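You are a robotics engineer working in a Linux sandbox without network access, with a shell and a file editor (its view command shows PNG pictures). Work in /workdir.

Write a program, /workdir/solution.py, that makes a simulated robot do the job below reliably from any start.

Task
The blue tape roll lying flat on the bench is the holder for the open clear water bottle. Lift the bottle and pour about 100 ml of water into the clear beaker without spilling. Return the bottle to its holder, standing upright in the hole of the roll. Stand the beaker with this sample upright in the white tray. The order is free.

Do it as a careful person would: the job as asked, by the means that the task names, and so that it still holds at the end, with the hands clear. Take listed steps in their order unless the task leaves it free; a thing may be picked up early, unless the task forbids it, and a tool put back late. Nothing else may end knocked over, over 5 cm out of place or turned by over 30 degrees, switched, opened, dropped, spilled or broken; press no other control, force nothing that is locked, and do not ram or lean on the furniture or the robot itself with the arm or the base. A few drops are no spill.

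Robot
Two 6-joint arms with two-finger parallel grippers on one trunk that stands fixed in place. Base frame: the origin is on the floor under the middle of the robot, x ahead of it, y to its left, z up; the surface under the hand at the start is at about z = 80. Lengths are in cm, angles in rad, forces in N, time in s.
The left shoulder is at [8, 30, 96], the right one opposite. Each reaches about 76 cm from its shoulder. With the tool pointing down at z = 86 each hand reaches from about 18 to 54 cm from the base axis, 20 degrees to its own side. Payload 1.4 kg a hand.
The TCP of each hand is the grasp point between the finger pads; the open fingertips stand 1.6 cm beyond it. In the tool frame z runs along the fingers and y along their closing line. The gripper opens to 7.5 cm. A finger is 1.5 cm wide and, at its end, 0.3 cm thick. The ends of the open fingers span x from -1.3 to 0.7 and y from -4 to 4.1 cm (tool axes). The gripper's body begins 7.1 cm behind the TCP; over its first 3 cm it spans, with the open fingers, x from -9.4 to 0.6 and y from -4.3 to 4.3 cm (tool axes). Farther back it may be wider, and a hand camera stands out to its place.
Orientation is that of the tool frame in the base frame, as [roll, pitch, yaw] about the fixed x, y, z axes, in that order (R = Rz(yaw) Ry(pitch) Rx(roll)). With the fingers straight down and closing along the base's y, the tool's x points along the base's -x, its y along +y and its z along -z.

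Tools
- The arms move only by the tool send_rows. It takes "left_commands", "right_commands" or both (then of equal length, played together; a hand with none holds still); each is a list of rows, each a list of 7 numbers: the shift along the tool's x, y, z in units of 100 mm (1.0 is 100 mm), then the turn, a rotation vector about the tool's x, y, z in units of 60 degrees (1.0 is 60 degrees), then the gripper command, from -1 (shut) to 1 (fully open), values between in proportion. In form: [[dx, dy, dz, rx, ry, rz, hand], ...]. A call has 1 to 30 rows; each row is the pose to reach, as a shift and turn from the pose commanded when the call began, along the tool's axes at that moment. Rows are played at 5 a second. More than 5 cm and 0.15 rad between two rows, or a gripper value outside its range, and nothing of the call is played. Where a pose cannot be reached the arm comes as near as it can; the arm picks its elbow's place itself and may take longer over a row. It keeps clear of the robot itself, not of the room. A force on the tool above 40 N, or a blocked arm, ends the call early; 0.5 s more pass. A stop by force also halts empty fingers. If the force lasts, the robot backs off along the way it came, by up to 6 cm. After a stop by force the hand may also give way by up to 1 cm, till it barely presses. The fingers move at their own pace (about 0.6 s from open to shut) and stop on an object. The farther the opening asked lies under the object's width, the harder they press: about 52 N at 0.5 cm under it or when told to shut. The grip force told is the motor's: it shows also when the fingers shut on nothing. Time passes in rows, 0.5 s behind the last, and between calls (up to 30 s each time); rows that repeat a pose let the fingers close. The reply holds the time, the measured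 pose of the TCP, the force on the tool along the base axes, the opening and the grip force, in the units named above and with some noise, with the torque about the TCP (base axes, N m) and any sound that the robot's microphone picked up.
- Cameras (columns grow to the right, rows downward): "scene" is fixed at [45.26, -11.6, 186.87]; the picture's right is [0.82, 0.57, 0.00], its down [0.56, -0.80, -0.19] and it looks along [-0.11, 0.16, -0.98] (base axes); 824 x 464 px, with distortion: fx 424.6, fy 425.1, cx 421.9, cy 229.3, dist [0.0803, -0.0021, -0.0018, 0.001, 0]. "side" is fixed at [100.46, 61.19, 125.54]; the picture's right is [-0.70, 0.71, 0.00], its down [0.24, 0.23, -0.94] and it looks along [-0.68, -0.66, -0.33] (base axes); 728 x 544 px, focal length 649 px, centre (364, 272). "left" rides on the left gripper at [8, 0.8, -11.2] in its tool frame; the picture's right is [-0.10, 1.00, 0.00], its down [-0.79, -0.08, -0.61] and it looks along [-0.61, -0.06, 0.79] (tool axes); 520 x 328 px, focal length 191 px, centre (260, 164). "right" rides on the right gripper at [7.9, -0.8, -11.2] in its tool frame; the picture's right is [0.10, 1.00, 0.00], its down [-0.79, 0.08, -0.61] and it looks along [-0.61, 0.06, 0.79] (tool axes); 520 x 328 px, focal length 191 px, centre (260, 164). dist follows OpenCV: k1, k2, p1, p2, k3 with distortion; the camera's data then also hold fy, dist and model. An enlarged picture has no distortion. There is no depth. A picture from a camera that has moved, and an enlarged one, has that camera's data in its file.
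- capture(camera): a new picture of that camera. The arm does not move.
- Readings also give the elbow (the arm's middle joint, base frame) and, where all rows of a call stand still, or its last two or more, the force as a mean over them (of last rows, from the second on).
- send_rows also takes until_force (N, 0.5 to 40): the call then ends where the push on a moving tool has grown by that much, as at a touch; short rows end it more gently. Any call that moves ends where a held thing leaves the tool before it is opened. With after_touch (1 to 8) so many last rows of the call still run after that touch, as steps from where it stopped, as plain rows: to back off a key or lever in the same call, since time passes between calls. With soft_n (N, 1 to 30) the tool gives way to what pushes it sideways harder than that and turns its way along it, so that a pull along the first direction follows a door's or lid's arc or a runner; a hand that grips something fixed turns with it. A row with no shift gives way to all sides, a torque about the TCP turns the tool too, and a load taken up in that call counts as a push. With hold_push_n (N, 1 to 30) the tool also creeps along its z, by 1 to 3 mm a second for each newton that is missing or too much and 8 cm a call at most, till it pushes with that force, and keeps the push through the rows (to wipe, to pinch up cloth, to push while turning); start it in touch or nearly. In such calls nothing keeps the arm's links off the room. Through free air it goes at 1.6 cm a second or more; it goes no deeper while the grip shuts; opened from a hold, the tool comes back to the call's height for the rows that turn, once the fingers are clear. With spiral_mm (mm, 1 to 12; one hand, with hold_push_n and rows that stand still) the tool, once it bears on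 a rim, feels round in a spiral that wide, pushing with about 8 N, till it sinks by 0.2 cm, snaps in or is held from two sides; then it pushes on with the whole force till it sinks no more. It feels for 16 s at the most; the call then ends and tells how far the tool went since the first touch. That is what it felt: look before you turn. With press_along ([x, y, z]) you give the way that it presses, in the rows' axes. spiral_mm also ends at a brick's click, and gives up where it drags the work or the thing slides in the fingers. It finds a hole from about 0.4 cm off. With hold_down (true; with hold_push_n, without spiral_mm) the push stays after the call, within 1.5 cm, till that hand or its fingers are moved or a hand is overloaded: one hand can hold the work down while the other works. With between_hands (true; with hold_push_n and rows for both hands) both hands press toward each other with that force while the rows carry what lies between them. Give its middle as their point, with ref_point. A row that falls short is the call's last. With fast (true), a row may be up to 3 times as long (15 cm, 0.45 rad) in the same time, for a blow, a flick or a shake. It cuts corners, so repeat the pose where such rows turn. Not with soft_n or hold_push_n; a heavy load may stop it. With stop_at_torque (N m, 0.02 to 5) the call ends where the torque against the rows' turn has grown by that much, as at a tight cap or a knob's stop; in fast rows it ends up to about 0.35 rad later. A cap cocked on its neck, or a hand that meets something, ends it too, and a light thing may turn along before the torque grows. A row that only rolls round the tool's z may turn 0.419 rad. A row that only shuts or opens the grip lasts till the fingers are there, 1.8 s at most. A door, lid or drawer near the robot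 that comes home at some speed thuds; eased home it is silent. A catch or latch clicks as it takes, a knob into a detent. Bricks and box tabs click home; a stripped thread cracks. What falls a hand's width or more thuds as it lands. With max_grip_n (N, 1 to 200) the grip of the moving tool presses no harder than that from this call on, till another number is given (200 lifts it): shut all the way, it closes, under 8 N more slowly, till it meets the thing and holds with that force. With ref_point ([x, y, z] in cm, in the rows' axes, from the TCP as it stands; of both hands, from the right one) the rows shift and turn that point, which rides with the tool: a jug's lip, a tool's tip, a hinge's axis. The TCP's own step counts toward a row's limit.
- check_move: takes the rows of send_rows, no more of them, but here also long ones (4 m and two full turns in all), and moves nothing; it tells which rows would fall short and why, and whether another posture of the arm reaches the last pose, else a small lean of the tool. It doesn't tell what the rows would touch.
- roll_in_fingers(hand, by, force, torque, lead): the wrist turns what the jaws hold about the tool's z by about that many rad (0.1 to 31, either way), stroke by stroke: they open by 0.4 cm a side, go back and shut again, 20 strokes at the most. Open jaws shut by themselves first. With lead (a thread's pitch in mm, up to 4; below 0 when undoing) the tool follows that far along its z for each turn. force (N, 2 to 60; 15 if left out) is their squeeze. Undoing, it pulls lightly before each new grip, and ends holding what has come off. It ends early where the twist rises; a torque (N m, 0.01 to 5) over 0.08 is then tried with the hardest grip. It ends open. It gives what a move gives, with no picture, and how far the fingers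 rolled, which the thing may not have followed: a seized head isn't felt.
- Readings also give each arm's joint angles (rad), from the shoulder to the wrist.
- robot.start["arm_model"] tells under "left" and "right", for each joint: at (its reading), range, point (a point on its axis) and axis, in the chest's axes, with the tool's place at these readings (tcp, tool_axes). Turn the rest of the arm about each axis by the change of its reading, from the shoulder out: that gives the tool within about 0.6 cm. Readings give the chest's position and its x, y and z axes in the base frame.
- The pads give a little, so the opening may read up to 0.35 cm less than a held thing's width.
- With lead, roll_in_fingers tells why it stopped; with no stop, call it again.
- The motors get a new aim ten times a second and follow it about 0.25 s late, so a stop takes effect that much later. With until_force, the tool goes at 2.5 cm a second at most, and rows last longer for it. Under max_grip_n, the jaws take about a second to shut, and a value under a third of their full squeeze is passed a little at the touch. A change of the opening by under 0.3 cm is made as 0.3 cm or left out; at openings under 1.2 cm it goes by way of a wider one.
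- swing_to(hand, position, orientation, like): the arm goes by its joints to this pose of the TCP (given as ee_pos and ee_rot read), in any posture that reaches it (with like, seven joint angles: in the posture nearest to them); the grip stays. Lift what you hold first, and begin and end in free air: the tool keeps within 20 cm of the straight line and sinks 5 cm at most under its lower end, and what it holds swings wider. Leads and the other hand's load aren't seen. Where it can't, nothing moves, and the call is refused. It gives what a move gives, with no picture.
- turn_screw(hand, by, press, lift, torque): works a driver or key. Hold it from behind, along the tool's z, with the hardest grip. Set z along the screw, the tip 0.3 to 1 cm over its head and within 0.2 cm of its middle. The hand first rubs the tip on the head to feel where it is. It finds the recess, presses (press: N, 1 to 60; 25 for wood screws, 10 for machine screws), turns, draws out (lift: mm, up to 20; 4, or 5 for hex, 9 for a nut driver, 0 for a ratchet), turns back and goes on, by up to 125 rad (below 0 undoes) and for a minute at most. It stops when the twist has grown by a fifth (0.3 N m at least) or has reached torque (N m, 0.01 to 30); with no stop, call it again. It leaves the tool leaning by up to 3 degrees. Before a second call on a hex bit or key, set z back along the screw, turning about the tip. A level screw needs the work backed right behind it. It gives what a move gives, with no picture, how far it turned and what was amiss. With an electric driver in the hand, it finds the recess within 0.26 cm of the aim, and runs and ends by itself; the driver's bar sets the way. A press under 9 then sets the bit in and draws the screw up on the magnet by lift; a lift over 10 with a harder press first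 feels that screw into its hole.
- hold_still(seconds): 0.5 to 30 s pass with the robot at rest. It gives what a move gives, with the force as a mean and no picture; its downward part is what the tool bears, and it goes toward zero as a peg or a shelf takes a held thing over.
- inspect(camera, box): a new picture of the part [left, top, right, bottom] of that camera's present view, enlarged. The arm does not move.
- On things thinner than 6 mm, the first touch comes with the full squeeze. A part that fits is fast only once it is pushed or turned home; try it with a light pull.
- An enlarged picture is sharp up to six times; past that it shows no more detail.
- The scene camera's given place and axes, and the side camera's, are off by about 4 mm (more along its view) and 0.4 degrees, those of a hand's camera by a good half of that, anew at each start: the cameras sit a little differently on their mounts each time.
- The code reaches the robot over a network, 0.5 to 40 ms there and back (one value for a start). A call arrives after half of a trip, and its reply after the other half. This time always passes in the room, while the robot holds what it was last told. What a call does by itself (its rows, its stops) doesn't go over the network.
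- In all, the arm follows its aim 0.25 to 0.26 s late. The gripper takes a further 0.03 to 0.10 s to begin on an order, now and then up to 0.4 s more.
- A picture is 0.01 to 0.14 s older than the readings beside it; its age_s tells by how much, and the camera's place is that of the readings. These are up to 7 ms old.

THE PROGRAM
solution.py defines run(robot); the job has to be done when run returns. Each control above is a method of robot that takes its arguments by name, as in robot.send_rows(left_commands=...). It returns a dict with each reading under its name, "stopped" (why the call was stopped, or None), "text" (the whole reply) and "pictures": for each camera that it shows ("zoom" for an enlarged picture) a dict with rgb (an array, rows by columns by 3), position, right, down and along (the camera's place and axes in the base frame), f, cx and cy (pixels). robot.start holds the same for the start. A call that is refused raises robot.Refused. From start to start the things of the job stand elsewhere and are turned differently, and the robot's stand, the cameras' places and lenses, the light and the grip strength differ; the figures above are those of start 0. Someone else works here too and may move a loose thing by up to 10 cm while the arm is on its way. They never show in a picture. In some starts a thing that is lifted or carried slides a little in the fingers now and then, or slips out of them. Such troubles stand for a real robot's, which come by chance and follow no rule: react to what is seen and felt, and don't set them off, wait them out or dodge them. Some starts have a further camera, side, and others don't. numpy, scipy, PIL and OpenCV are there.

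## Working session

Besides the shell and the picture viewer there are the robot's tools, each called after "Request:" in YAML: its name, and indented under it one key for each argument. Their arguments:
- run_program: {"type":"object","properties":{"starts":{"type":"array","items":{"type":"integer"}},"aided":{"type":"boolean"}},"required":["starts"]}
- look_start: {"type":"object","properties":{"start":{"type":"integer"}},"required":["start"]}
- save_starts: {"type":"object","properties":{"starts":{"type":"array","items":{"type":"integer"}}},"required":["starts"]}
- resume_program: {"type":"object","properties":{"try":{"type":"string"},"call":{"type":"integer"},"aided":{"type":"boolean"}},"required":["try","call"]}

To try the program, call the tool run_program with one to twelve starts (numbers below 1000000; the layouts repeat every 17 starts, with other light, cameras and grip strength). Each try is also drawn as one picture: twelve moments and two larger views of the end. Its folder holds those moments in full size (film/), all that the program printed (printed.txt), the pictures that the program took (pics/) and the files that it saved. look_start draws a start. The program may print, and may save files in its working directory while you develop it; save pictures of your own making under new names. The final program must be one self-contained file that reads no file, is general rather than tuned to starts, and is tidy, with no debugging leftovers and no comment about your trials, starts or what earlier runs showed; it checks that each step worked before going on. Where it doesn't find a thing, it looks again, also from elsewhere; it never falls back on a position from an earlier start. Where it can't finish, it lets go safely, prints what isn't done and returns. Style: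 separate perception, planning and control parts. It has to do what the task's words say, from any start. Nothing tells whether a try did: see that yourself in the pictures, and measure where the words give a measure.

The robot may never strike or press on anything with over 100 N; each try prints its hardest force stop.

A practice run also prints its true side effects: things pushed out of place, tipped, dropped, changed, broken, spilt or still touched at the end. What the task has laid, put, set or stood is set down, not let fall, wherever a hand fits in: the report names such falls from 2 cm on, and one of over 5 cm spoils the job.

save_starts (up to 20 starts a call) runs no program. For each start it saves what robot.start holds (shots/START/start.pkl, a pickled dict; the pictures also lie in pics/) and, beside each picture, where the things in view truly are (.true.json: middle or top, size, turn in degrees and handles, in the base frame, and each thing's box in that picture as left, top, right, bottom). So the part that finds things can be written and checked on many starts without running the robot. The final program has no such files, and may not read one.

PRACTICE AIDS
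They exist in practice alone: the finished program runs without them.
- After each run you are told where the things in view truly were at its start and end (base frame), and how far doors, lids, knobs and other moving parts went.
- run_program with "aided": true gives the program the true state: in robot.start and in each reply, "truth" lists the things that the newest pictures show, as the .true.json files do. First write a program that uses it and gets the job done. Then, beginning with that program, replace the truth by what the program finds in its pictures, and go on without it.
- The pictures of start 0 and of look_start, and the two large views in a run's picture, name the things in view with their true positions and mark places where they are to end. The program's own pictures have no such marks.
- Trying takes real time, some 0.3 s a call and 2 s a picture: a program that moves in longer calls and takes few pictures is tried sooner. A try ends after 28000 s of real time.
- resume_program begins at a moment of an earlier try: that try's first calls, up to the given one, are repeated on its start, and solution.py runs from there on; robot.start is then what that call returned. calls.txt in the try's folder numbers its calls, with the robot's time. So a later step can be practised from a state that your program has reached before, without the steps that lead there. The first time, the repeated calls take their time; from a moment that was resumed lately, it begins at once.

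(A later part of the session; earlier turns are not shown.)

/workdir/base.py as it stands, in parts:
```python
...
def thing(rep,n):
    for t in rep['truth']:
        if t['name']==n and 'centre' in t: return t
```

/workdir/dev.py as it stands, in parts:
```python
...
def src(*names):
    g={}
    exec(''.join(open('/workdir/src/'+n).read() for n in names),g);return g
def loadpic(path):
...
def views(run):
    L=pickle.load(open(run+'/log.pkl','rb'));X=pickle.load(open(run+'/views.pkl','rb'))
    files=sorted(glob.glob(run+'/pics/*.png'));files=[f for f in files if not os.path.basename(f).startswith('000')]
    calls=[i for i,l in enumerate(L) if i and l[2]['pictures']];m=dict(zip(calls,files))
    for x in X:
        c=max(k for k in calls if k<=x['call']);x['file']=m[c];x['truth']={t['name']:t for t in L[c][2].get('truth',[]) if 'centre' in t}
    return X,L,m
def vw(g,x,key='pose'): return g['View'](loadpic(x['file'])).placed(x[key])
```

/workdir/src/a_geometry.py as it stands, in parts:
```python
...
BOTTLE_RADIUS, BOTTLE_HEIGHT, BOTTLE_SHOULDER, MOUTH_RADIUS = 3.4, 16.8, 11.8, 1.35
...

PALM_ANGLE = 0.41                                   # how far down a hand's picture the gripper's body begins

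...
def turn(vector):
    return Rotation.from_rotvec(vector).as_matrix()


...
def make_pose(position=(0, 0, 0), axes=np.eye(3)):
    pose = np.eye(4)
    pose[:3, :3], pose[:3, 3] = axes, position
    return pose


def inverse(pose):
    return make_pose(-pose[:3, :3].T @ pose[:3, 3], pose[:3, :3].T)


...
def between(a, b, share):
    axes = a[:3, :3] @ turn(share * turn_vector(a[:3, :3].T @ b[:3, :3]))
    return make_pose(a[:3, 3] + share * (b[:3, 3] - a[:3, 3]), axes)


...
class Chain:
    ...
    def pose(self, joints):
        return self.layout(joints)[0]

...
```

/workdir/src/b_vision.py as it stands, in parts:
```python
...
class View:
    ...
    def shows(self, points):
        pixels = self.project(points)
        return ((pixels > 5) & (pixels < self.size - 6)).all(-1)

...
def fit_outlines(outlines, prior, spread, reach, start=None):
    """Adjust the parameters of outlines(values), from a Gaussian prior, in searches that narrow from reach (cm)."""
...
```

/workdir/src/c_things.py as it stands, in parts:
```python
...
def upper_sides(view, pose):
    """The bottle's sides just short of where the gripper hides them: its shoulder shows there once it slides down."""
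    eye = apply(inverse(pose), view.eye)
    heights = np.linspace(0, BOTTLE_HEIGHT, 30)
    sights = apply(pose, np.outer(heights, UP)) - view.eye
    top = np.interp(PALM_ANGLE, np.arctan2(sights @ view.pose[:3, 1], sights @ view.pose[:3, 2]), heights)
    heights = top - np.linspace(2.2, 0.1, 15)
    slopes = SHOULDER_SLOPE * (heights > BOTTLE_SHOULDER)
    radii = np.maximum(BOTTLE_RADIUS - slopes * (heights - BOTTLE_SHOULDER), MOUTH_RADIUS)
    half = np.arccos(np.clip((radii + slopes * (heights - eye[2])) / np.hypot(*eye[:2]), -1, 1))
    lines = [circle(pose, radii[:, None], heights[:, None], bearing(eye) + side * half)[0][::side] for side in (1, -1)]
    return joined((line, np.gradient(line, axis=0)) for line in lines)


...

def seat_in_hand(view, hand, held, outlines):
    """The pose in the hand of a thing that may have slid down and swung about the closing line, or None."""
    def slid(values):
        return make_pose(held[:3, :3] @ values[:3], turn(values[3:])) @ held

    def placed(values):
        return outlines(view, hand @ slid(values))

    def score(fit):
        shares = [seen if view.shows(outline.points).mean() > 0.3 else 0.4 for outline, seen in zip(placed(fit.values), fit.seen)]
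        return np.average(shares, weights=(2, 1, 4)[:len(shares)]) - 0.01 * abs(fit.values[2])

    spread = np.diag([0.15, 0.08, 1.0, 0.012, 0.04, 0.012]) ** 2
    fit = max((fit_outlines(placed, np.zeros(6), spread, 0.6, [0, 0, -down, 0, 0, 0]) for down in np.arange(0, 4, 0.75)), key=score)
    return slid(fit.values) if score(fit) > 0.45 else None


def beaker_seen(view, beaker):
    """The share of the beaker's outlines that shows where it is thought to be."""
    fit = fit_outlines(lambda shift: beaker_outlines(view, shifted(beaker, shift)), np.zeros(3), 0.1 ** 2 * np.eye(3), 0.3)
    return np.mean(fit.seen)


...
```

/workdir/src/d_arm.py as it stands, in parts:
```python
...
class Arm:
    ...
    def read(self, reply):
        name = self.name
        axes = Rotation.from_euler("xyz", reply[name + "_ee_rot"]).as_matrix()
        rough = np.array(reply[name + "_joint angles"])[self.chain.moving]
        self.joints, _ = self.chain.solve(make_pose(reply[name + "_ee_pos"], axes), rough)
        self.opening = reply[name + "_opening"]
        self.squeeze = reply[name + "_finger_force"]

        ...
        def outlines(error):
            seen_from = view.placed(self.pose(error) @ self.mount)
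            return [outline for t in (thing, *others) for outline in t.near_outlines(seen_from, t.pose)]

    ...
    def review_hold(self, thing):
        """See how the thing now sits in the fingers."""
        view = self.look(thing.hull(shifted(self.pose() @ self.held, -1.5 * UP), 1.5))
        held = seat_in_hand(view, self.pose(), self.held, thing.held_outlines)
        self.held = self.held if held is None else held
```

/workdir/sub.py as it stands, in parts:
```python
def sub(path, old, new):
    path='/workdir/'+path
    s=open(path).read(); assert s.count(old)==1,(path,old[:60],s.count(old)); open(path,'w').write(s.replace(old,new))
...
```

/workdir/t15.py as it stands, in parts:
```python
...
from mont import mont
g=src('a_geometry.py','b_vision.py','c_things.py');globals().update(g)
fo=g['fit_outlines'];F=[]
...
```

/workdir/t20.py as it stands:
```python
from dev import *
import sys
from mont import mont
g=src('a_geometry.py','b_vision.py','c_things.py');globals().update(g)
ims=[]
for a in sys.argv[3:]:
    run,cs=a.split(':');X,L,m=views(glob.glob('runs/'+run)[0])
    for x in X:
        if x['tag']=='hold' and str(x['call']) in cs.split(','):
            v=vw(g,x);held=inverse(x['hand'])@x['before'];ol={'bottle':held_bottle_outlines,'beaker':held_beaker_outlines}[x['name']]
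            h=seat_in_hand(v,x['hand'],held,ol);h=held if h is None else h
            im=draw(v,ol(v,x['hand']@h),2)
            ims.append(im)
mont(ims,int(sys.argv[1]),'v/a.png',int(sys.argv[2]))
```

View /workdir/v/a.png

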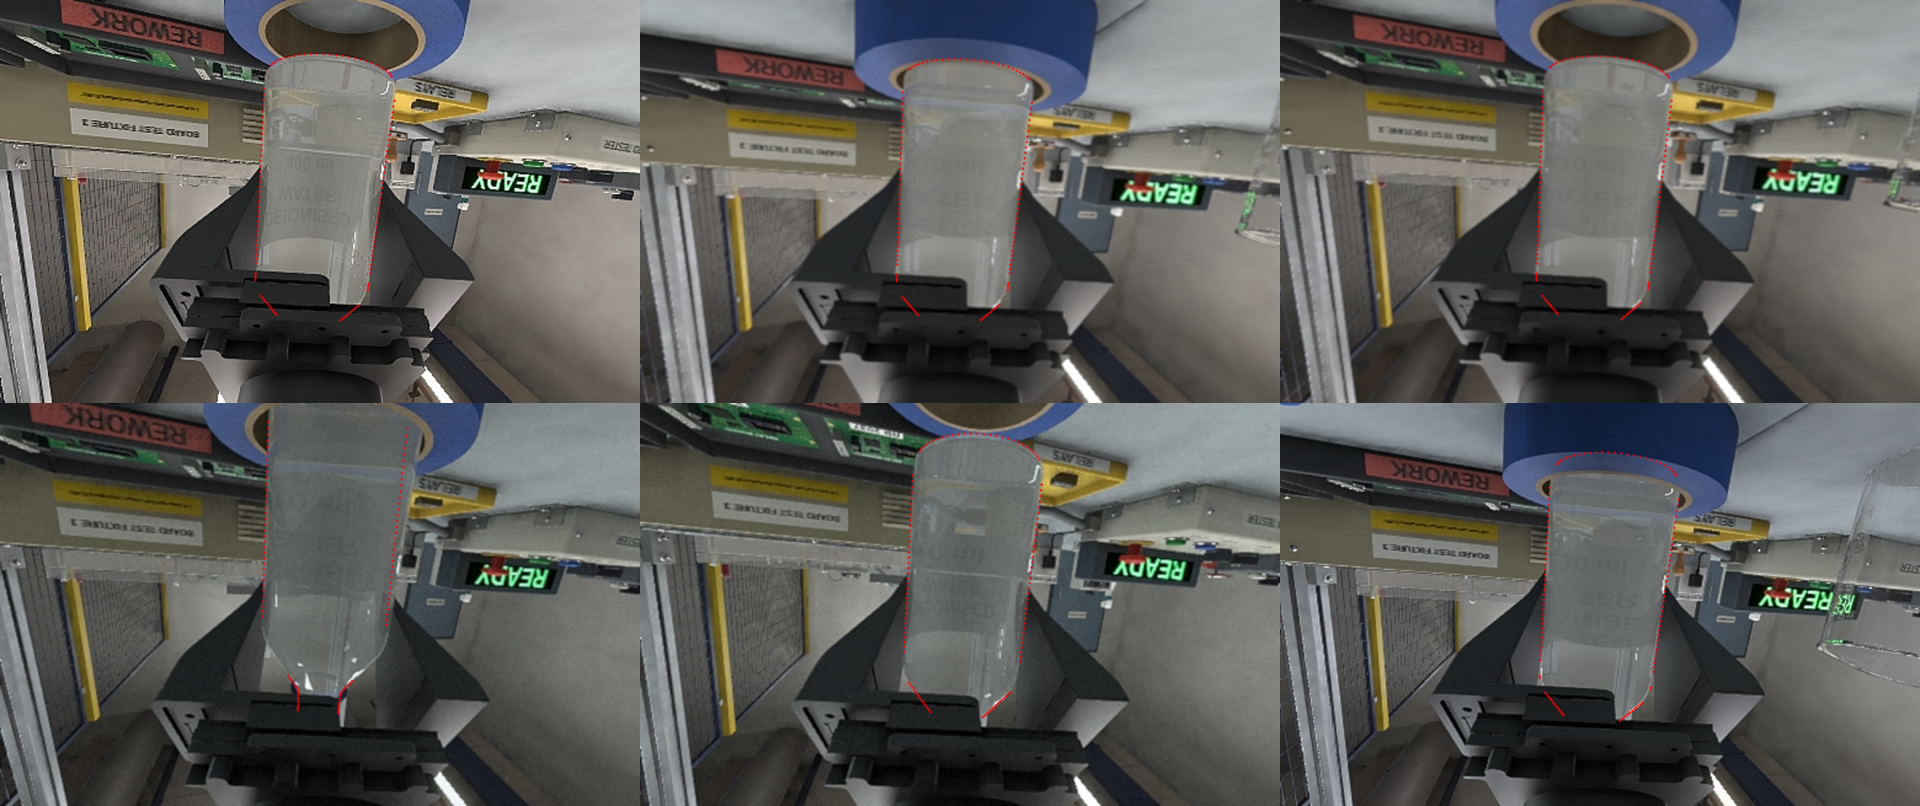

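```bash
cd /workdir && python3 - <<'E'
from sub import *
between('src/c_things.py','    heights = np.linspace(0, BOTTLE_HEIGHT, 30)','    slopes = ','''    across = np.cross(PALM_EDGE - view.eye, [0, 1, 0])
    heights = across @ (view.eye - pose[:3, 3]) / (across @ pose[:3, 2]) - np.linspace(2.6, 0.1, 15)
''')
between('src/a_geometry.py','PALM_ANGLE','UP = np','''PALM_EDGE = np.array([0.6, 0.0, -6.7])              # in the tool's frame: past it the gripper hides what it holds

''')
between('src/c_things.py','def seat_in_hand','def beaker_seen','''def seat_in_hand(view, held, outlines):
    """The pose of a thing that may have slid down and swung about the closing line, or None; all in the tool's frame."""
    def slid(values):
        return make_pose(held[:3, :3] @ values[:3], turn(values[3:])) @ held

    def placed(values):
        return outlines(view, slid(values))

    def score(fit):
        shown = [view.shows(outline.points).mean() > 0.3 for outline in placed(fit.values)]
        shares = np.where(shown, fit.seen, 0.4)
        return np.average(shares, weights=(2, 1, 4)[:len(shares)]) - 0.01 * abs(fit.values[2])

    spread = np.diag([0.15, 0.08, 1.0, 0.012, 0.04, 0.012]) ** 2
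    fits = [fit_outlines(placed, np.zeros(6), spread, 0.6, [0, 0, -down, 0, 0, 0]) for down in np.arange(0, 4, 0.75)]
    best = max(fits, key=score)
    return slid(best.values) if score(best) > 0.45 else None


''')
sub('src/d_arm.py','seat_in_hand(view, self.pose(), self.held, thing.held_outlines)','seat_in_hand(view.placed(self.mount), self.held, thing.held_outlines)')
E
sed -i "s/seat_in_hand(v,x\['hand'\],/seat_in_hand(v.placed(inverse(x['hand'])@v.pose),/" t15.py t20.py
sed -i "s/im=draw(v,ol(v,x\['hand'\]@h),2)/v=v.placed(inverse(x['hand'])@v.pose);im=draw(v,ol(v,h),2)/" t20.py
python3 t20.py 3 640 016_start1:81 016_start2:33,35 016_start0:32,110 016_start5:44; python3 t15.py bottle runs/016_start* runs/015_start15
```

```text
016_start0 32 [-0.34  0.02 -3.1 ] -0.9 | [-0.04  0.01  0.72] -0.8 || [0.   0.39 0.73] tilt 4.1/0 dz +0.46
016_start0 69 [0.06 0.26 0.13] -0.6 | [0.04 0.26 0.82] -0.8 || [0.5  0.84 0.9 ] tilt 0.1/1 dz +0.24
016_start0 71 [ 0.06  0.02 -0.13] -0.7 | [ 0.05  0.02 -0.12] -0.7 || [0.93 0.9  0.8 ] tilt 0.2/1 dz +0.14
016_start0 73 [0.03 0.01 0.02] -0.2 | [0.03 0.01 0.03] -0.2 || [0.86 0.87 0.8 ] tilt 0.8/0 dz +0.16
016_start0 110 [ 0.09  0.04 -0.97] -1.1 | [ 0.07  0.04 -0.96] -1.0 || [0.86 0.81 0.8 ] tilt 1.3/1 dz -0.01
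016_start0 114 [ 0.    0.01 -0.02] -0.2 | [-0.    0.01 -0.02] -0.2 || [0.93 0.91 0.73] tilt 0.5/1 dz -0.15
016_start1 31 [-0.05  0.05  0.13] +0.5 | [-0.03  0.05  0.15] +0.2 || [0.64 0.9  0.53] tilt 0.5/0 dz +0.20
016_start1 33 [ 0.06  0.01 -0.11] -0.8 | [ 0.05  0.01 -0.11] -0.8 || [0.96 0.91 0.6 ] tilt 0.4/0 dz +0.14
016_start1 35 [ 0.04 -0.    0.03] -0.6 | [ 0.04 -0.    0.04] -0.6 || [0.75 0.89 0.6 ] tilt 0.4/0 dz +0.07
016_start1 77 [-0.01  0.01  0.02] -0.2 | [-0.01  0.01  0.03] -0.2 || [0.86 0.9  0.6 ] tilt 0.3/0 dz -0.02
016_start1 81 [ 0.01 -0.   -0.01] -0.1 | [ 0.01 -0.   -0.01] -0.1 || [0.96 0.93 0.57] tilt 0.0/0 dz -0.21
016_start15 35 [ 0.01 -0.27 -0.05] -0.3 | [-0.02 -0.25 -0.04] -0.1 || [0.64 0.9  0.73] tilt 0.9/0 dz +0.14
016_start15 37 [ 0.19  0.01 -0.39] -1.6 | [ 0.16  0.01 -0.38] -1.5 || [1.  0.9 0.7] tilt 2.0/2 dz +0.14
016_start15 39 [0.01 0.   0.02] +0.0 | [0.01 0.01 0.02] +0.0 || [0.82 0.89 0.73] tilt 2.1/2 dz +0.17
016_start15 84 [0.65 0.01 0.1 ] -1.1 | [ 0.57 -0.    3.51] -2.0 || [0.68 0.8  0.7 ] tilt 1.5/1 dz +0.01
016_start15 90 [ 0.06 -0.   -0.05] -0.3 | [ 0.04 -0.   -0.04] -0.2 || [0.96 0.86 0.7 ] tilt 0.4/1 dz -0.17
016_start17 33 [ 0.12 -0.02  0.21] +0.1 | [ 0.1  -0.02  0.22] +0.3 || [0.5  0.91 0.73] tilt 1.0/1 dz +0.40
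016_start17 35 [ 0.14 -0.   -0.18] -1.4 | [ 0.12  0.   -0.18] -1.3 || [0.89 0.91 0.77] tilt 0.6/1 dz +0.21
016_start17 37 [0.01 0.   0.02] -0.1 | [0.01 0.   0.02] -0.1 || [0.82 0.84 0.77] tilt 0.6/0 dz +0.19
016_start17 74 [-0.03  0.01  0.  ] +0.1 | [-0.03  0.01  0.  ] +0.1 || [0.86 0.83 0.8 ] tilt 0.0/1 dz +0.05
016_start17 79 [ 0.02 -0.01 -0.01] -0.2 | [ 0.01 -0.   -0.01] -0.2 || [0.96 0.89 0.8 ] tilt 0.3/1 dz -0.19
016_start2 33 [ 0.13 -0.05 -0.06] -0.4 | [ 0.1  -0.05 -0.04] -0.2 || [0.57 0.87 0.63] tilt 0.4/0 dz +0.10
016_start2 35 [ 0.12  0.02 -0.08] -1.3 | [ 0.1   0.02 -0.08] -1.2 || [0.89 0.91 0.67] tilt 1.1/0 dz +0.01
016_start2 73 [ 0.15 -0.04 -0.05] -0.8 | [ 0.1  -0.04 -0.04] -0.5 || [0.82 0.81 0.7 ] tilt 1.3/0 dz +0.06
016_start2 75 [ 0.1  -0.   -0.05] -1.0 | [ 0.07  0.   -0.05] -0.9 || [0.93 0.87 0.67] tilt 0.4/1 dz -0.06
016_start2 77 [ 0.1  -0.    0.04] -1.0 | [0.08 0.   0.05] -0.9 || [0.79 0.77 0.7 ] tilt 0.9/1 dz +0.03
016_start2 112 [0.01 0.01 0.02] -0.6 | [0.   0.01 0.02] -0.6 || [0.86 0.79 0.73] tilt 1.1/0 dz -0.02
016_start2 115 [ 0.04  0.02 -0.01] -0.5 | [ 0.04  0.02 -0.  ] -0.5 || [0.89 0.86 0.63] tilt 0.5/0 dz -0.08
016_start4 33 [-0.02  0.26  0.04] -0.3 | [-0.03  0.25  0.04] -0.3 || [1.   0.93 0.8 ] tilt 0.3/0 dz -0.03
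016_start4 35 [ 0.06  0.01 -0.01] -0.5 | [ 0.05  0.01 -0.  ] -0.4 || [0.96 0.91 0.83] tilt 0.7/0 dz -0.00
016_start4 37 [0.05 0.01 0.02] -0.5 | [0.04 0.01 0.02] -0.4 || [0.71 0.86 0.87] tilt 1.2/0 dz +0.02
016_start4 76 [ 0.51 -0.02 -0.49] -3.7 | [ 0.42 -0.02 -0.47] -3.2 || [0.86 0.81 0.87] tilt 4.0/5 dz -0.00
016_start4 80 [ 0.07  0.   -0.04] -0.3 | [ 0.06  0.   -0.04] -0.2 || [1.   0.86 0.83] tilt 0.7/0 dz -0.14
016_start5 44 [ 0.17  0.22 -0.21] -0.9 | [ 0.14  0.21 -0.22] -0.4 || [0.43 0.9  0.6 ] tilt 0.4/1 dz -0.10
016_start5 46 [ 0.11 -0.    0.13] -1.2 | [0.09 0.   0.14] -1.1 || [0.89 0.91 0.57] tilt 0.3/1 dz -0.01
016_start5 48 [0.02 0.01 0.03] -0.5 | [0.02 0.01 0.03] -0.5 || [0.82 0.86 0.63] tilt 0.6/0 dz +0.06
016_start5 85 [0.04 0.01 0.01] -0.7 | [0.04 0.01 0.01] -0.7 || [0.82 0.9  0.73] tilt 0.8/0 dz -0.06
016_start5 89 [-0.01  0.01 -0.  ] -0.2 | [-0.01  0.01 -0.  ] -0.2 || [0.89 0.91 0.63] tilt 0.4/1 dz -0.14
016_start7 31 [ 0.11 -0.08 -0.22] -0.7 | [ 0.1  -0.08  0.51] -0.8 || [0.43 0.9  0.57] tilt 0.5/0 dz -0.16
016_start7 33 [ 0.05 -0.01  0.26] -0.4 | [ 0.04 -0.01  0.27] -0.4 || [0.93 0.89 0.73] tilt 0.6/1 dz +0.08
016_start7 35 [0.02 0.   0.01] -0.2 | [0.02 0.   0.01] -0.2 || [0.82 0.9  0.83] tilt 0.8/1 dz +0.10
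016_start7 74 [-0.08  0.01 -0.45] -0.1 | [-0.07  0.01 -0.45] -0.2 || [0.79 0.87 0.7 ] tilt 0.3/1 dz -0.07
016_start7 80 [-0.01 -0.   -0.01] -0.0 | [-0.02  0.   -0.01] -0.0 || [0.96 0.86 0.77] tilt 0.4/1 dz -0.11
015_start15 40 [-0.69 -0.25 -1.18] +1.8 | [-0.44 -0.21  0.92] +0.5 || [0.   0.89 0.4 ] tilt 1.7/2 dz +0.21
015_start15 82 [ 0.13 -0.05 -0.05] -2.4 | [ 0.1  -0.08  2.83] -2.1 || [0.21 0.74 0.67] tilt 2.7/4 dz +0.33
015_start15 95 [ 0.11  0.02 -0.39] -2.3 | [-0.02  0.01  2.47] -2.3 || [0.11 0.76 0.63] tilt 2.2/3 dz +0.30
015_start15 107 [0.07 0.   0.23] -1.9 | [-0.02 -0.01  3.02] -2.1 || [0.   0.71 0.6 ] tilt 1.8/3 dz +0.35
015_start15 120 [ 0.11 -0.01 -0.69] -2.1 | [ 0.14 -0.02 -0.68] -2.6 || [0.   0.74 0.6 ] tilt 2.3/4 dz +0.46
```

View /workdir/v/a.png

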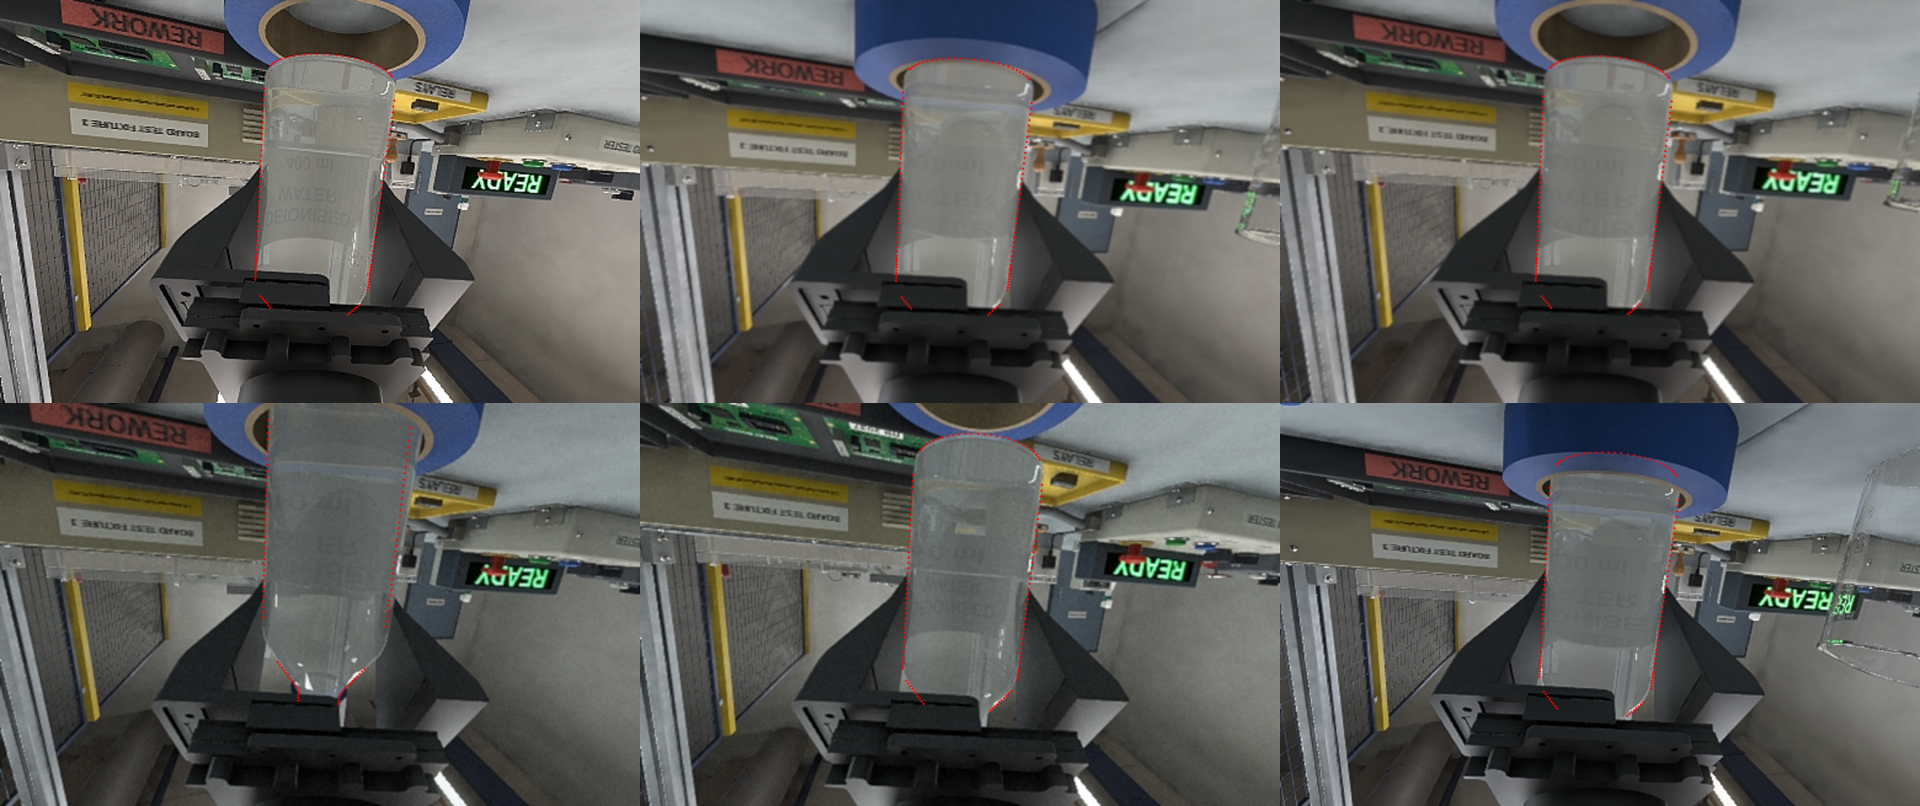

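```bash
cd /workdir && cat > t21.py <<'E'
from dev import *
import sys
g={}
s=''.join(open('/workdir/src/'+n).read() for n in ('a_geometry.py','b_vision.py','c_things.py')).replace("    best = max(fits, key=score)\n","    best = max(fits, key=score);SC[:]=[(f.values[2],score(f)) for f in fits]\n")
g['SC']=SC=[];exec(s,g);globals().update(g)
for run in sys.argv[2:]:
    X,L,m=views(run);o=[]
    for x in X:
        if x['tag']=='hold' and x['name']==sys.argv[1]:
            v=vw(g,x);v=v.placed(inverse(x['hand'])@v.pose);held=inverse(x['hand'])@x['before']
            seat_in_hand(v,held,{'bottle':held_bottle_outlines,'beaker':held_beaker_outlines}[x['name']])
            b=max(SC,key=lambda s:s[1]);r=max([s for s in SC if abs(s[0]-b[0])>0.6],key=lambda s:s[1],default=(0,0))
            o.append(f"{x['call']}:{b[0]:+.1f}({b[1]:.2f})/{r[0]:+.1f}({r[1]:.2f})")
    print(run[5:],' '.join(o))
E
python3 t21.py bottle runs/016_start* runs/015_start*; python3 t21.py beaker runs/016_start* runs/015_start*;  python3 t15.py beaker runs/016_start*
```

```text
016_start0 32:-3.1(0.56)/+0.2(0.47) 69:+0.1(0.78)/-3.3(0.29) 71:-0.1(0.85)/-1.9(0.36) 73:+0.0(0.83)/-1.0(0.41) 110:-1.0(0.81)/-3.4(0.34) 114:-0.0(0.81)/-0.8(0.37)
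016_start1 31:+0.1(0.62)/-0.6(0.51) 33:-0.1(0.75)/-1.9(0.44) 35:+0.0(0.68)/-2.8(0.40) 77:+0.0(0.72)/-0.7(0.54) 81:-0.0(0.73)/-2.1(0.48)
016_start15 35:-0.0(0.73)/-1.0(0.46) 37:-0.4(0.81)/-1.7(0.38) 39:+0.0(0.78)/-1.0(0.37) 84:+0.1(0.71)/-0.9(0.47) 90:-0.0(0.80)/-1.7(0.45)
016_start17 33:+0.2(0.69)/-1.2(0.35) 35:-0.2(0.82)/-1.8(0.46) 37:+0.0(0.79)/-1.0(0.52) 74:+0.0(0.82)/-1.0(0.57) 79:-0.0(0.86)/-0.9(0.54)
016_start2 33:-0.1(0.65)/-0.8(0.45) 35:-0.1(0.77)/-1.9(0.56) 73:-0.1(0.75)/-1.0(0.45) 75:-0.1(0.77)/-1.6(0.38) 77:+0.0(0.73)/-1.1(0.41) 112:+0.0(0.78)/-0.7(0.47) 115:-0.0(0.74)/-2.2(0.42)
016_start4 33:+0.0(0.88)/-1.1(0.45) 35:-0.0(0.88)/-1.1(0.47) 37:+0.0(0.82)/-1.4(0.37) 76:-0.5(0.85)/-1.4(0.56) 80:-0.0(0.88)/-1.0(0.46)
016_start5 44:-0.2(0.59)/-3.6(0.34) 46:+0.1(0.71)/-1.6(0.49) 48:+0.0(0.72)/-1.1(0.36) 85:+0.0(0.78)/-0.7(0.57) 89:-0.0(0.75)/-1.0(0.40)
016_start7 31:-0.2(0.57)/-2.9(0.37) 33:+0.3(0.81)/-0.4(0.53) 35:+0.0(0.84)/-1.0(0.53) 74:-0.4(0.74)/-2.9(0.37) 80:-0.0(0.84)/-1.8(0.49)
015_start0 35:+0.0(0.85)/-2.2(0.39) 72:-0.2(0.85)/-2.4(0.40) 76:+0.0(0.85)/-2.3(0.41)
015_start10 32:+0.1(0.71)/-1.4(0.40) 70:+0.0(0.67)/-1.7(0.40) 75:+0.0(0.68)/-1.2(0.40)
015_start11 33:-0.1(0.77)/-2.2(0.39) 75:+0.0(0.73)/-2.2(0.34) 80:-0.0(0.77)/-2.4(0.37)
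015_start13 35:-0.1(0.70)/-1.3(0.36) 73:+0.0(0.64)/-0.8(0.39) 76:+0.0(0.73)/-1.3(0.39)
015_start14 33:-0.1(0.84)/-2.2(0.34) 68:-0.0(0.82)/-2.3(0.34) 71:+0.0(0.82)/-2.3(0.32)
015_start15 40:-1.2(0.46)/+0.4(0.41) 82:-0.1(0.60)/-1.3(0.37) 95:-0.4(0.58)/+0.0(0.00) 107:+0.2(0.56)/-0.9(0.36) 120:-0.7(0.56)/+0.0(0.00)
015_start16 32:-0.0(0.64)/-1.4(0.35) 68:-0.3(0.57)/-1.3(0.40) 71:-0.0(0.60)/-1.5(0.37)
015_start4 38:+0.1(0.81)/-1.8(0.42) 77:-0.1(0.69)/-1.0(0.37) 80:+0.1(0.74)/-1.7(0.38)
015_start5 
015_start6 32:-0.0(0.78)/-2.5(0.43) 71:+0.0(0.75)/-2.6(0.43) 76:+0.0(0.77)/-2.4(0.42)
015_start7 37:+0.0(0.70)/-1.5(0.38) 76:-0.3(0.72)/-1.5(0.37) 79:+0.0(0.72)/-1.6(0.32)
015_start9 33:+0.0(0.73)/-0.7(0.36) 71:+0.0(0.71)/-2.5(0.34) 76:+0.0(0.75)/-1.2(0.37)
016_start0 149:+0.2(0.88)/-1.0(0.39) 151:+0.1(0.95)/+0.0(0.00) 153:+0.0(0.94)/+0.0(0.00) 157:+0.0(0.79)/-1.0(0.41)
016_start1 132:-0.2(0.93)/-1.2(0.32) 134:-0.0(0.94)/+0.0(0.00) 136:+0.0(0.94)/+0.0(0.00) 139:+0.0(0.73)/-0.7(0.46)
016_start15 129:+0.2(0.95)/-1.0(0.36) 159:+0.2(0.95)/-1.0(0.36) 161:+0.0(0.90)/+0.0(0.00) 163:+0.1(0.93)/+0.0(0.00) 169:-0.0(0.78)/-1.0(0.34)
016_start17 111:+0.0(0.95)/-1.3(0.36) 113:-0.0(0.93)/+0.0(0.00) 115:+0.0(0.95)/+0.0(0.00) 117:-0.0(0.70)/-1.3(0.44)
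016_start2 143:+0.3(0.93)/-0.8(0.34) 145:+0.0(0.94)/+0.0(0.00) 147:-0.0(0.98)/+0.0(0.00) 150:+0.0(0.72)/-1.2(0.48)
016_start4 107:-0.1(0.91)/-1.0(0.36) 109:+0.0(0.90)/+0.0(0.00) 111:+0.0(0.76)/+0.0(0.00) 114:-0.0(0.61)/-1.1(0.43)
016_start5 140:+0.1(0.76)/+0.0(0.00) 142:-0.0(0.87)/+0.0(0.00) 144:-0.1(0.83)/+0.0(0.00) 147:+0.1(0.86)/-0.8(0.46)
016_start7 121:-0.1(0.89)/-1.3(0.33) 123:+0.1(0.96)/+0.0(0.00) 125:+0.0(0.95)/+0.0(0.00) 130:-0.0(0.82)/-0.9(0.47)
015_start0 102:+0.2(0.91)/+0.0(0.00) 109:-0.2(0.83)/+0.0(0.00)
015_start10 102:+0.2(0.93)/+0.0(0.00) 109:-0.0(0.66)/-0.8(0.44)
015_start11 110:+0.3(0.89)/+1.1(0.47) 116:+0.0(0.82)/+0.0(0.00)
015_start13 105:+0.2(0.97)/+0.0(0.00) 110:+0.1(0.78)/-0.7(0.43)
015_start14 101:+0.1(0.94)/+0.0(0.00) 106:+0.0(0.76)/+0.0(0.00)
015_start15 
015_start16 102:+0.2(0.88)/+0.0(0.00) 108:-0.0(0.77)/-1.3(0.44)
015_start4 117:+0.4(0.77)/-2.2(0.54) 123:+0.5(0.66)/+0.0(0.00)
015_start5 
015_start6 106:-0.1(0.85)/+0.0(0.00) 112:+0.0(0.64)/-0.9(0.53)
015_start7 110:+0.1(0.93)/+0.0(0.00) 116:-0.1(0.77)/+0.0(0.00)
015_start9 102:-0.0(0.92)/+0.0(0.00) 109:+0.1(0.66)/-0.6(0.51)
016_start0 149 [-0.58  0.1   0.21] +2.5 | [-0.47  0.08  0.22] +0.8 || [0.94 0.76] tilt 1.9/1 dz +0.37
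016_start0 151 [-0.07  0.02  0.06] -0.4 | [-0.05  0.02  0.1 ] -1.2 || [0.97 0.93] tilt 2.3/0 dz +0.39
016_start0 153 [0.05 0.03 0.02] -1.1 | [0.05 0.03 0.05] -1.7 || [1.   0.83] tilt 1.5/0 dz +0.49
016_start0 157 [-0.2  -0.05  0.02] +0.2 | [-0.21 -0.03  2.96] +1.5 || [0.75 0.88] tilt 0.5/3 dz +0.27
016_start1 132 [ 0.11  0.07 -0.2 ] -0.5 | [ 0.09  0.06 -0.18] -0.5 || [1.   0.79] tilt 1.1/0 dz +0.07
016_start1 134 [ 0.01 -0.   -0.  ] +0.1 | [-0. -0.  0.] +0.0 || [1.   0.81] tilt 0.7/0 dz +0.10
016_start1 136 [-0.01  0.01  0.01] -0.0 | [-0.01  0.01  0.02] -0.1 || [1.   0.83] tilt 0.8/0 dz +0.05
016_start1 139 [-0.06 -0.04  0.  ] +0.6 | [-0.06 -0.04  3.23] +0.2 || [0.72 0.76] tilt 0.4/1 dz -0.14
016_start15 129 [-0.74  0.02  0.18] +3.5 | [-0.62  0.    0.16] +2.3 || [1.   0.86] tilt 3.5/0 dz +0.26
016_start15 159 [-0.77 -0.01  0.22] +3.5 | [-0.66 -0.01  0.23] +2.0 || [1.   0.86] tilt 3.4/0 dz +0.35
016_start15 161 [-0.   -0.01  0.03] -0.7 | [-0.01  0.    0.07] -1.3 || [0.97 0.76] tilt 2.5/0 dz +0.37
016_start15 163 [-0.03  0.01  0.06] -0.8 | [-0.02  0.02  0.09] -1.5 || [0.97 0.86] tilt 2.1/0 dz +0.40
016_start15 169 [-0.    0.01 -0.01] -0.2 | [-0.01  0.    0.01] -0.5 || [0.84 0.64] tilt 0.1/2 dz +0.18
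016_start17 111 [-0.09  0.05  0.01] +0.7 | [-0.09  0.05  0.01] +0.6 || [0.97 0.9 ] tilt 0.6/0 dz +0.27
016_start17 113 [ 0.03 -0.01 -0.02] -0.1 | [ 0.01 -0.   -0.01] -0.2 || [0.97 0.86] tilt 0.6/0 dz +0.34
016_start17 115 [0.   0.01 0.  ] -0.1 | [-0.    0.01  0.01] -0.2 || [1.   0.86] tilt 0.6/0 dz +0.32
016_start17 117 [-0.06  0.02 -0.01] +0.4 | [-0.06  0.01  3.2 ] +0.5 || [0.62 0.86] tilt 0.2/1 dz +0.11
016_start2 143 [-0.16 -0.07  0.33] +0.6 | [-0.16 -0.07  0.34] +0.3 || [0.97 0.86] tilt 0.8/0 dz +0.32
016_start2 145 [-0.01  0.01  0.02] -0.2 | [-0.01  0.01  0.03] -0.4 || [1.   0.81] tilt 0.6/0 dz +0.32
016_start2 147 [ 0.02  0.01 -0.01] -0.2 | [0.01 0.01 0.  ] -0.3 || [1.   0.95] tilt 0.2/0 dz +0.33
016_start2 150 [-0.06 -0.    0.02] +0.3 | [-0.05 -0.    3.15] +0.6 || [0.66 0.86] tilt 0.2/2 dz +0.17
016_start4 107 [-0.1  -0.03 -0.06] +0.1 | [-0.09 -0.03 -0.04] -0.4 || [0.94 0.86] tilt 0.3/0 dz +0.25
016_start4 109 [-0.03  0.    0.04] -0.2 | [-0.03  0.    0.05] -0.5 || [0.94 0.83] tilt 0.5/0 dz +0.27
016_start4 111 [-0.02  0.    0.02] -0.1 | [-0.01  0.01  0.03] -0.4 || [0.69 0.9 ] tilt 0.5/0 dz +0.34
016_start4 114 [ 0.04 -0.01 -0.02] -0.3 | [-0.04 -0.01  2.46] +1.1 || [0.53 0.76] tilt 0.9/2 dz -0.02
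016_start5 140 [ 0.12 -0.21  0.06] -0.4 | [ 0.09 -0.2   0.05] +0.2 || [0.84 0.6 ] tilt 0.9/0 dz +0.25
016_start5 142 [-0.05 -0.04 -0.03] +1.0 | [-0.05 -0.03 -0.05] +1.5 || [1.   0.62] tilt 0.7/1 dz +0.17
016_start5 144 [ 0.11  0.04 -0.05] -0.3 | [ 0.08  0.04 -0.04] -0.3 || [0.91 0.67] tilt 0.6/1 dz +0.13
016_start5 147 [-0.32 -0.09  0.08] +1.9 | [-0.24 -0.07  0.03] +1.7 || [0.91 0.76] tilt 1.8/1 dz -0.05
016_start7 121 [-0.03  0.2  -0.07] -0.1 | [-0.03  0.18 -0.05] -0.7 || [0.94 0.79] tilt 0.3/0 dz +0.08
016_start7 123 [-0.03 -0.    0.05] -0.5 | [-0.02 -0.01  0.07] -0.9 || [1.   0.88] tilt 0.9/0 dz +0.07
016_start7 125 [ 0.01 -0.    0.01] -0.4 | [ 0.01 -0.    0.02] -0.5 || [1.   0.86] tilt 1.2/0 dz +0.08
016_start7 130 [-0.16 -0.02 -0.03] +0.1 | [-0.16 -0.    3.2 ] +1.0 || [0.78 0.9 ] tilt 0.6/2 dz -0.40
```

```bash
cd /workdir && grep -n "hold beaker\|touch left\|release left" runs/015_start4/trace.txt; python3 t15.py beaker runs/015_start4; python3 t20.py 2 800 015_start4:117,123 016_start15:129 016_start0:149
```

```text
59:[117] hold beaker foot [-0.4  -0.2  -2.92] [-0.51  2.05 -0.01] W 1.67 open 6.95 vs[+0.67 +0.21 +0.30] tilt 2.0/2
63:[123] hold beaker foot [-0.14 -0.02  0.05] [-0.21  0.7   0.01] W 1.71 open 6.95 vs[+0.21 +0.57 +0.34] tilt 0.4/2
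64:[127] release left [43.07 23.47 80.55] open 6.95 t 159.1
015_start4 117 [-0.39 -0.14  0.36] +2.1 | [-0.34 -0.13  0.36] +1.5 || [0.81 0.69] tilt 2.0/2 dz +3.58
015_start4 123 [-0.13 -0.01  0.54] +0.8 | [-0.16 -0.01  0.59] +0.9 || [0.6  0.79] tilt 0.5/2 dz +0.83
```

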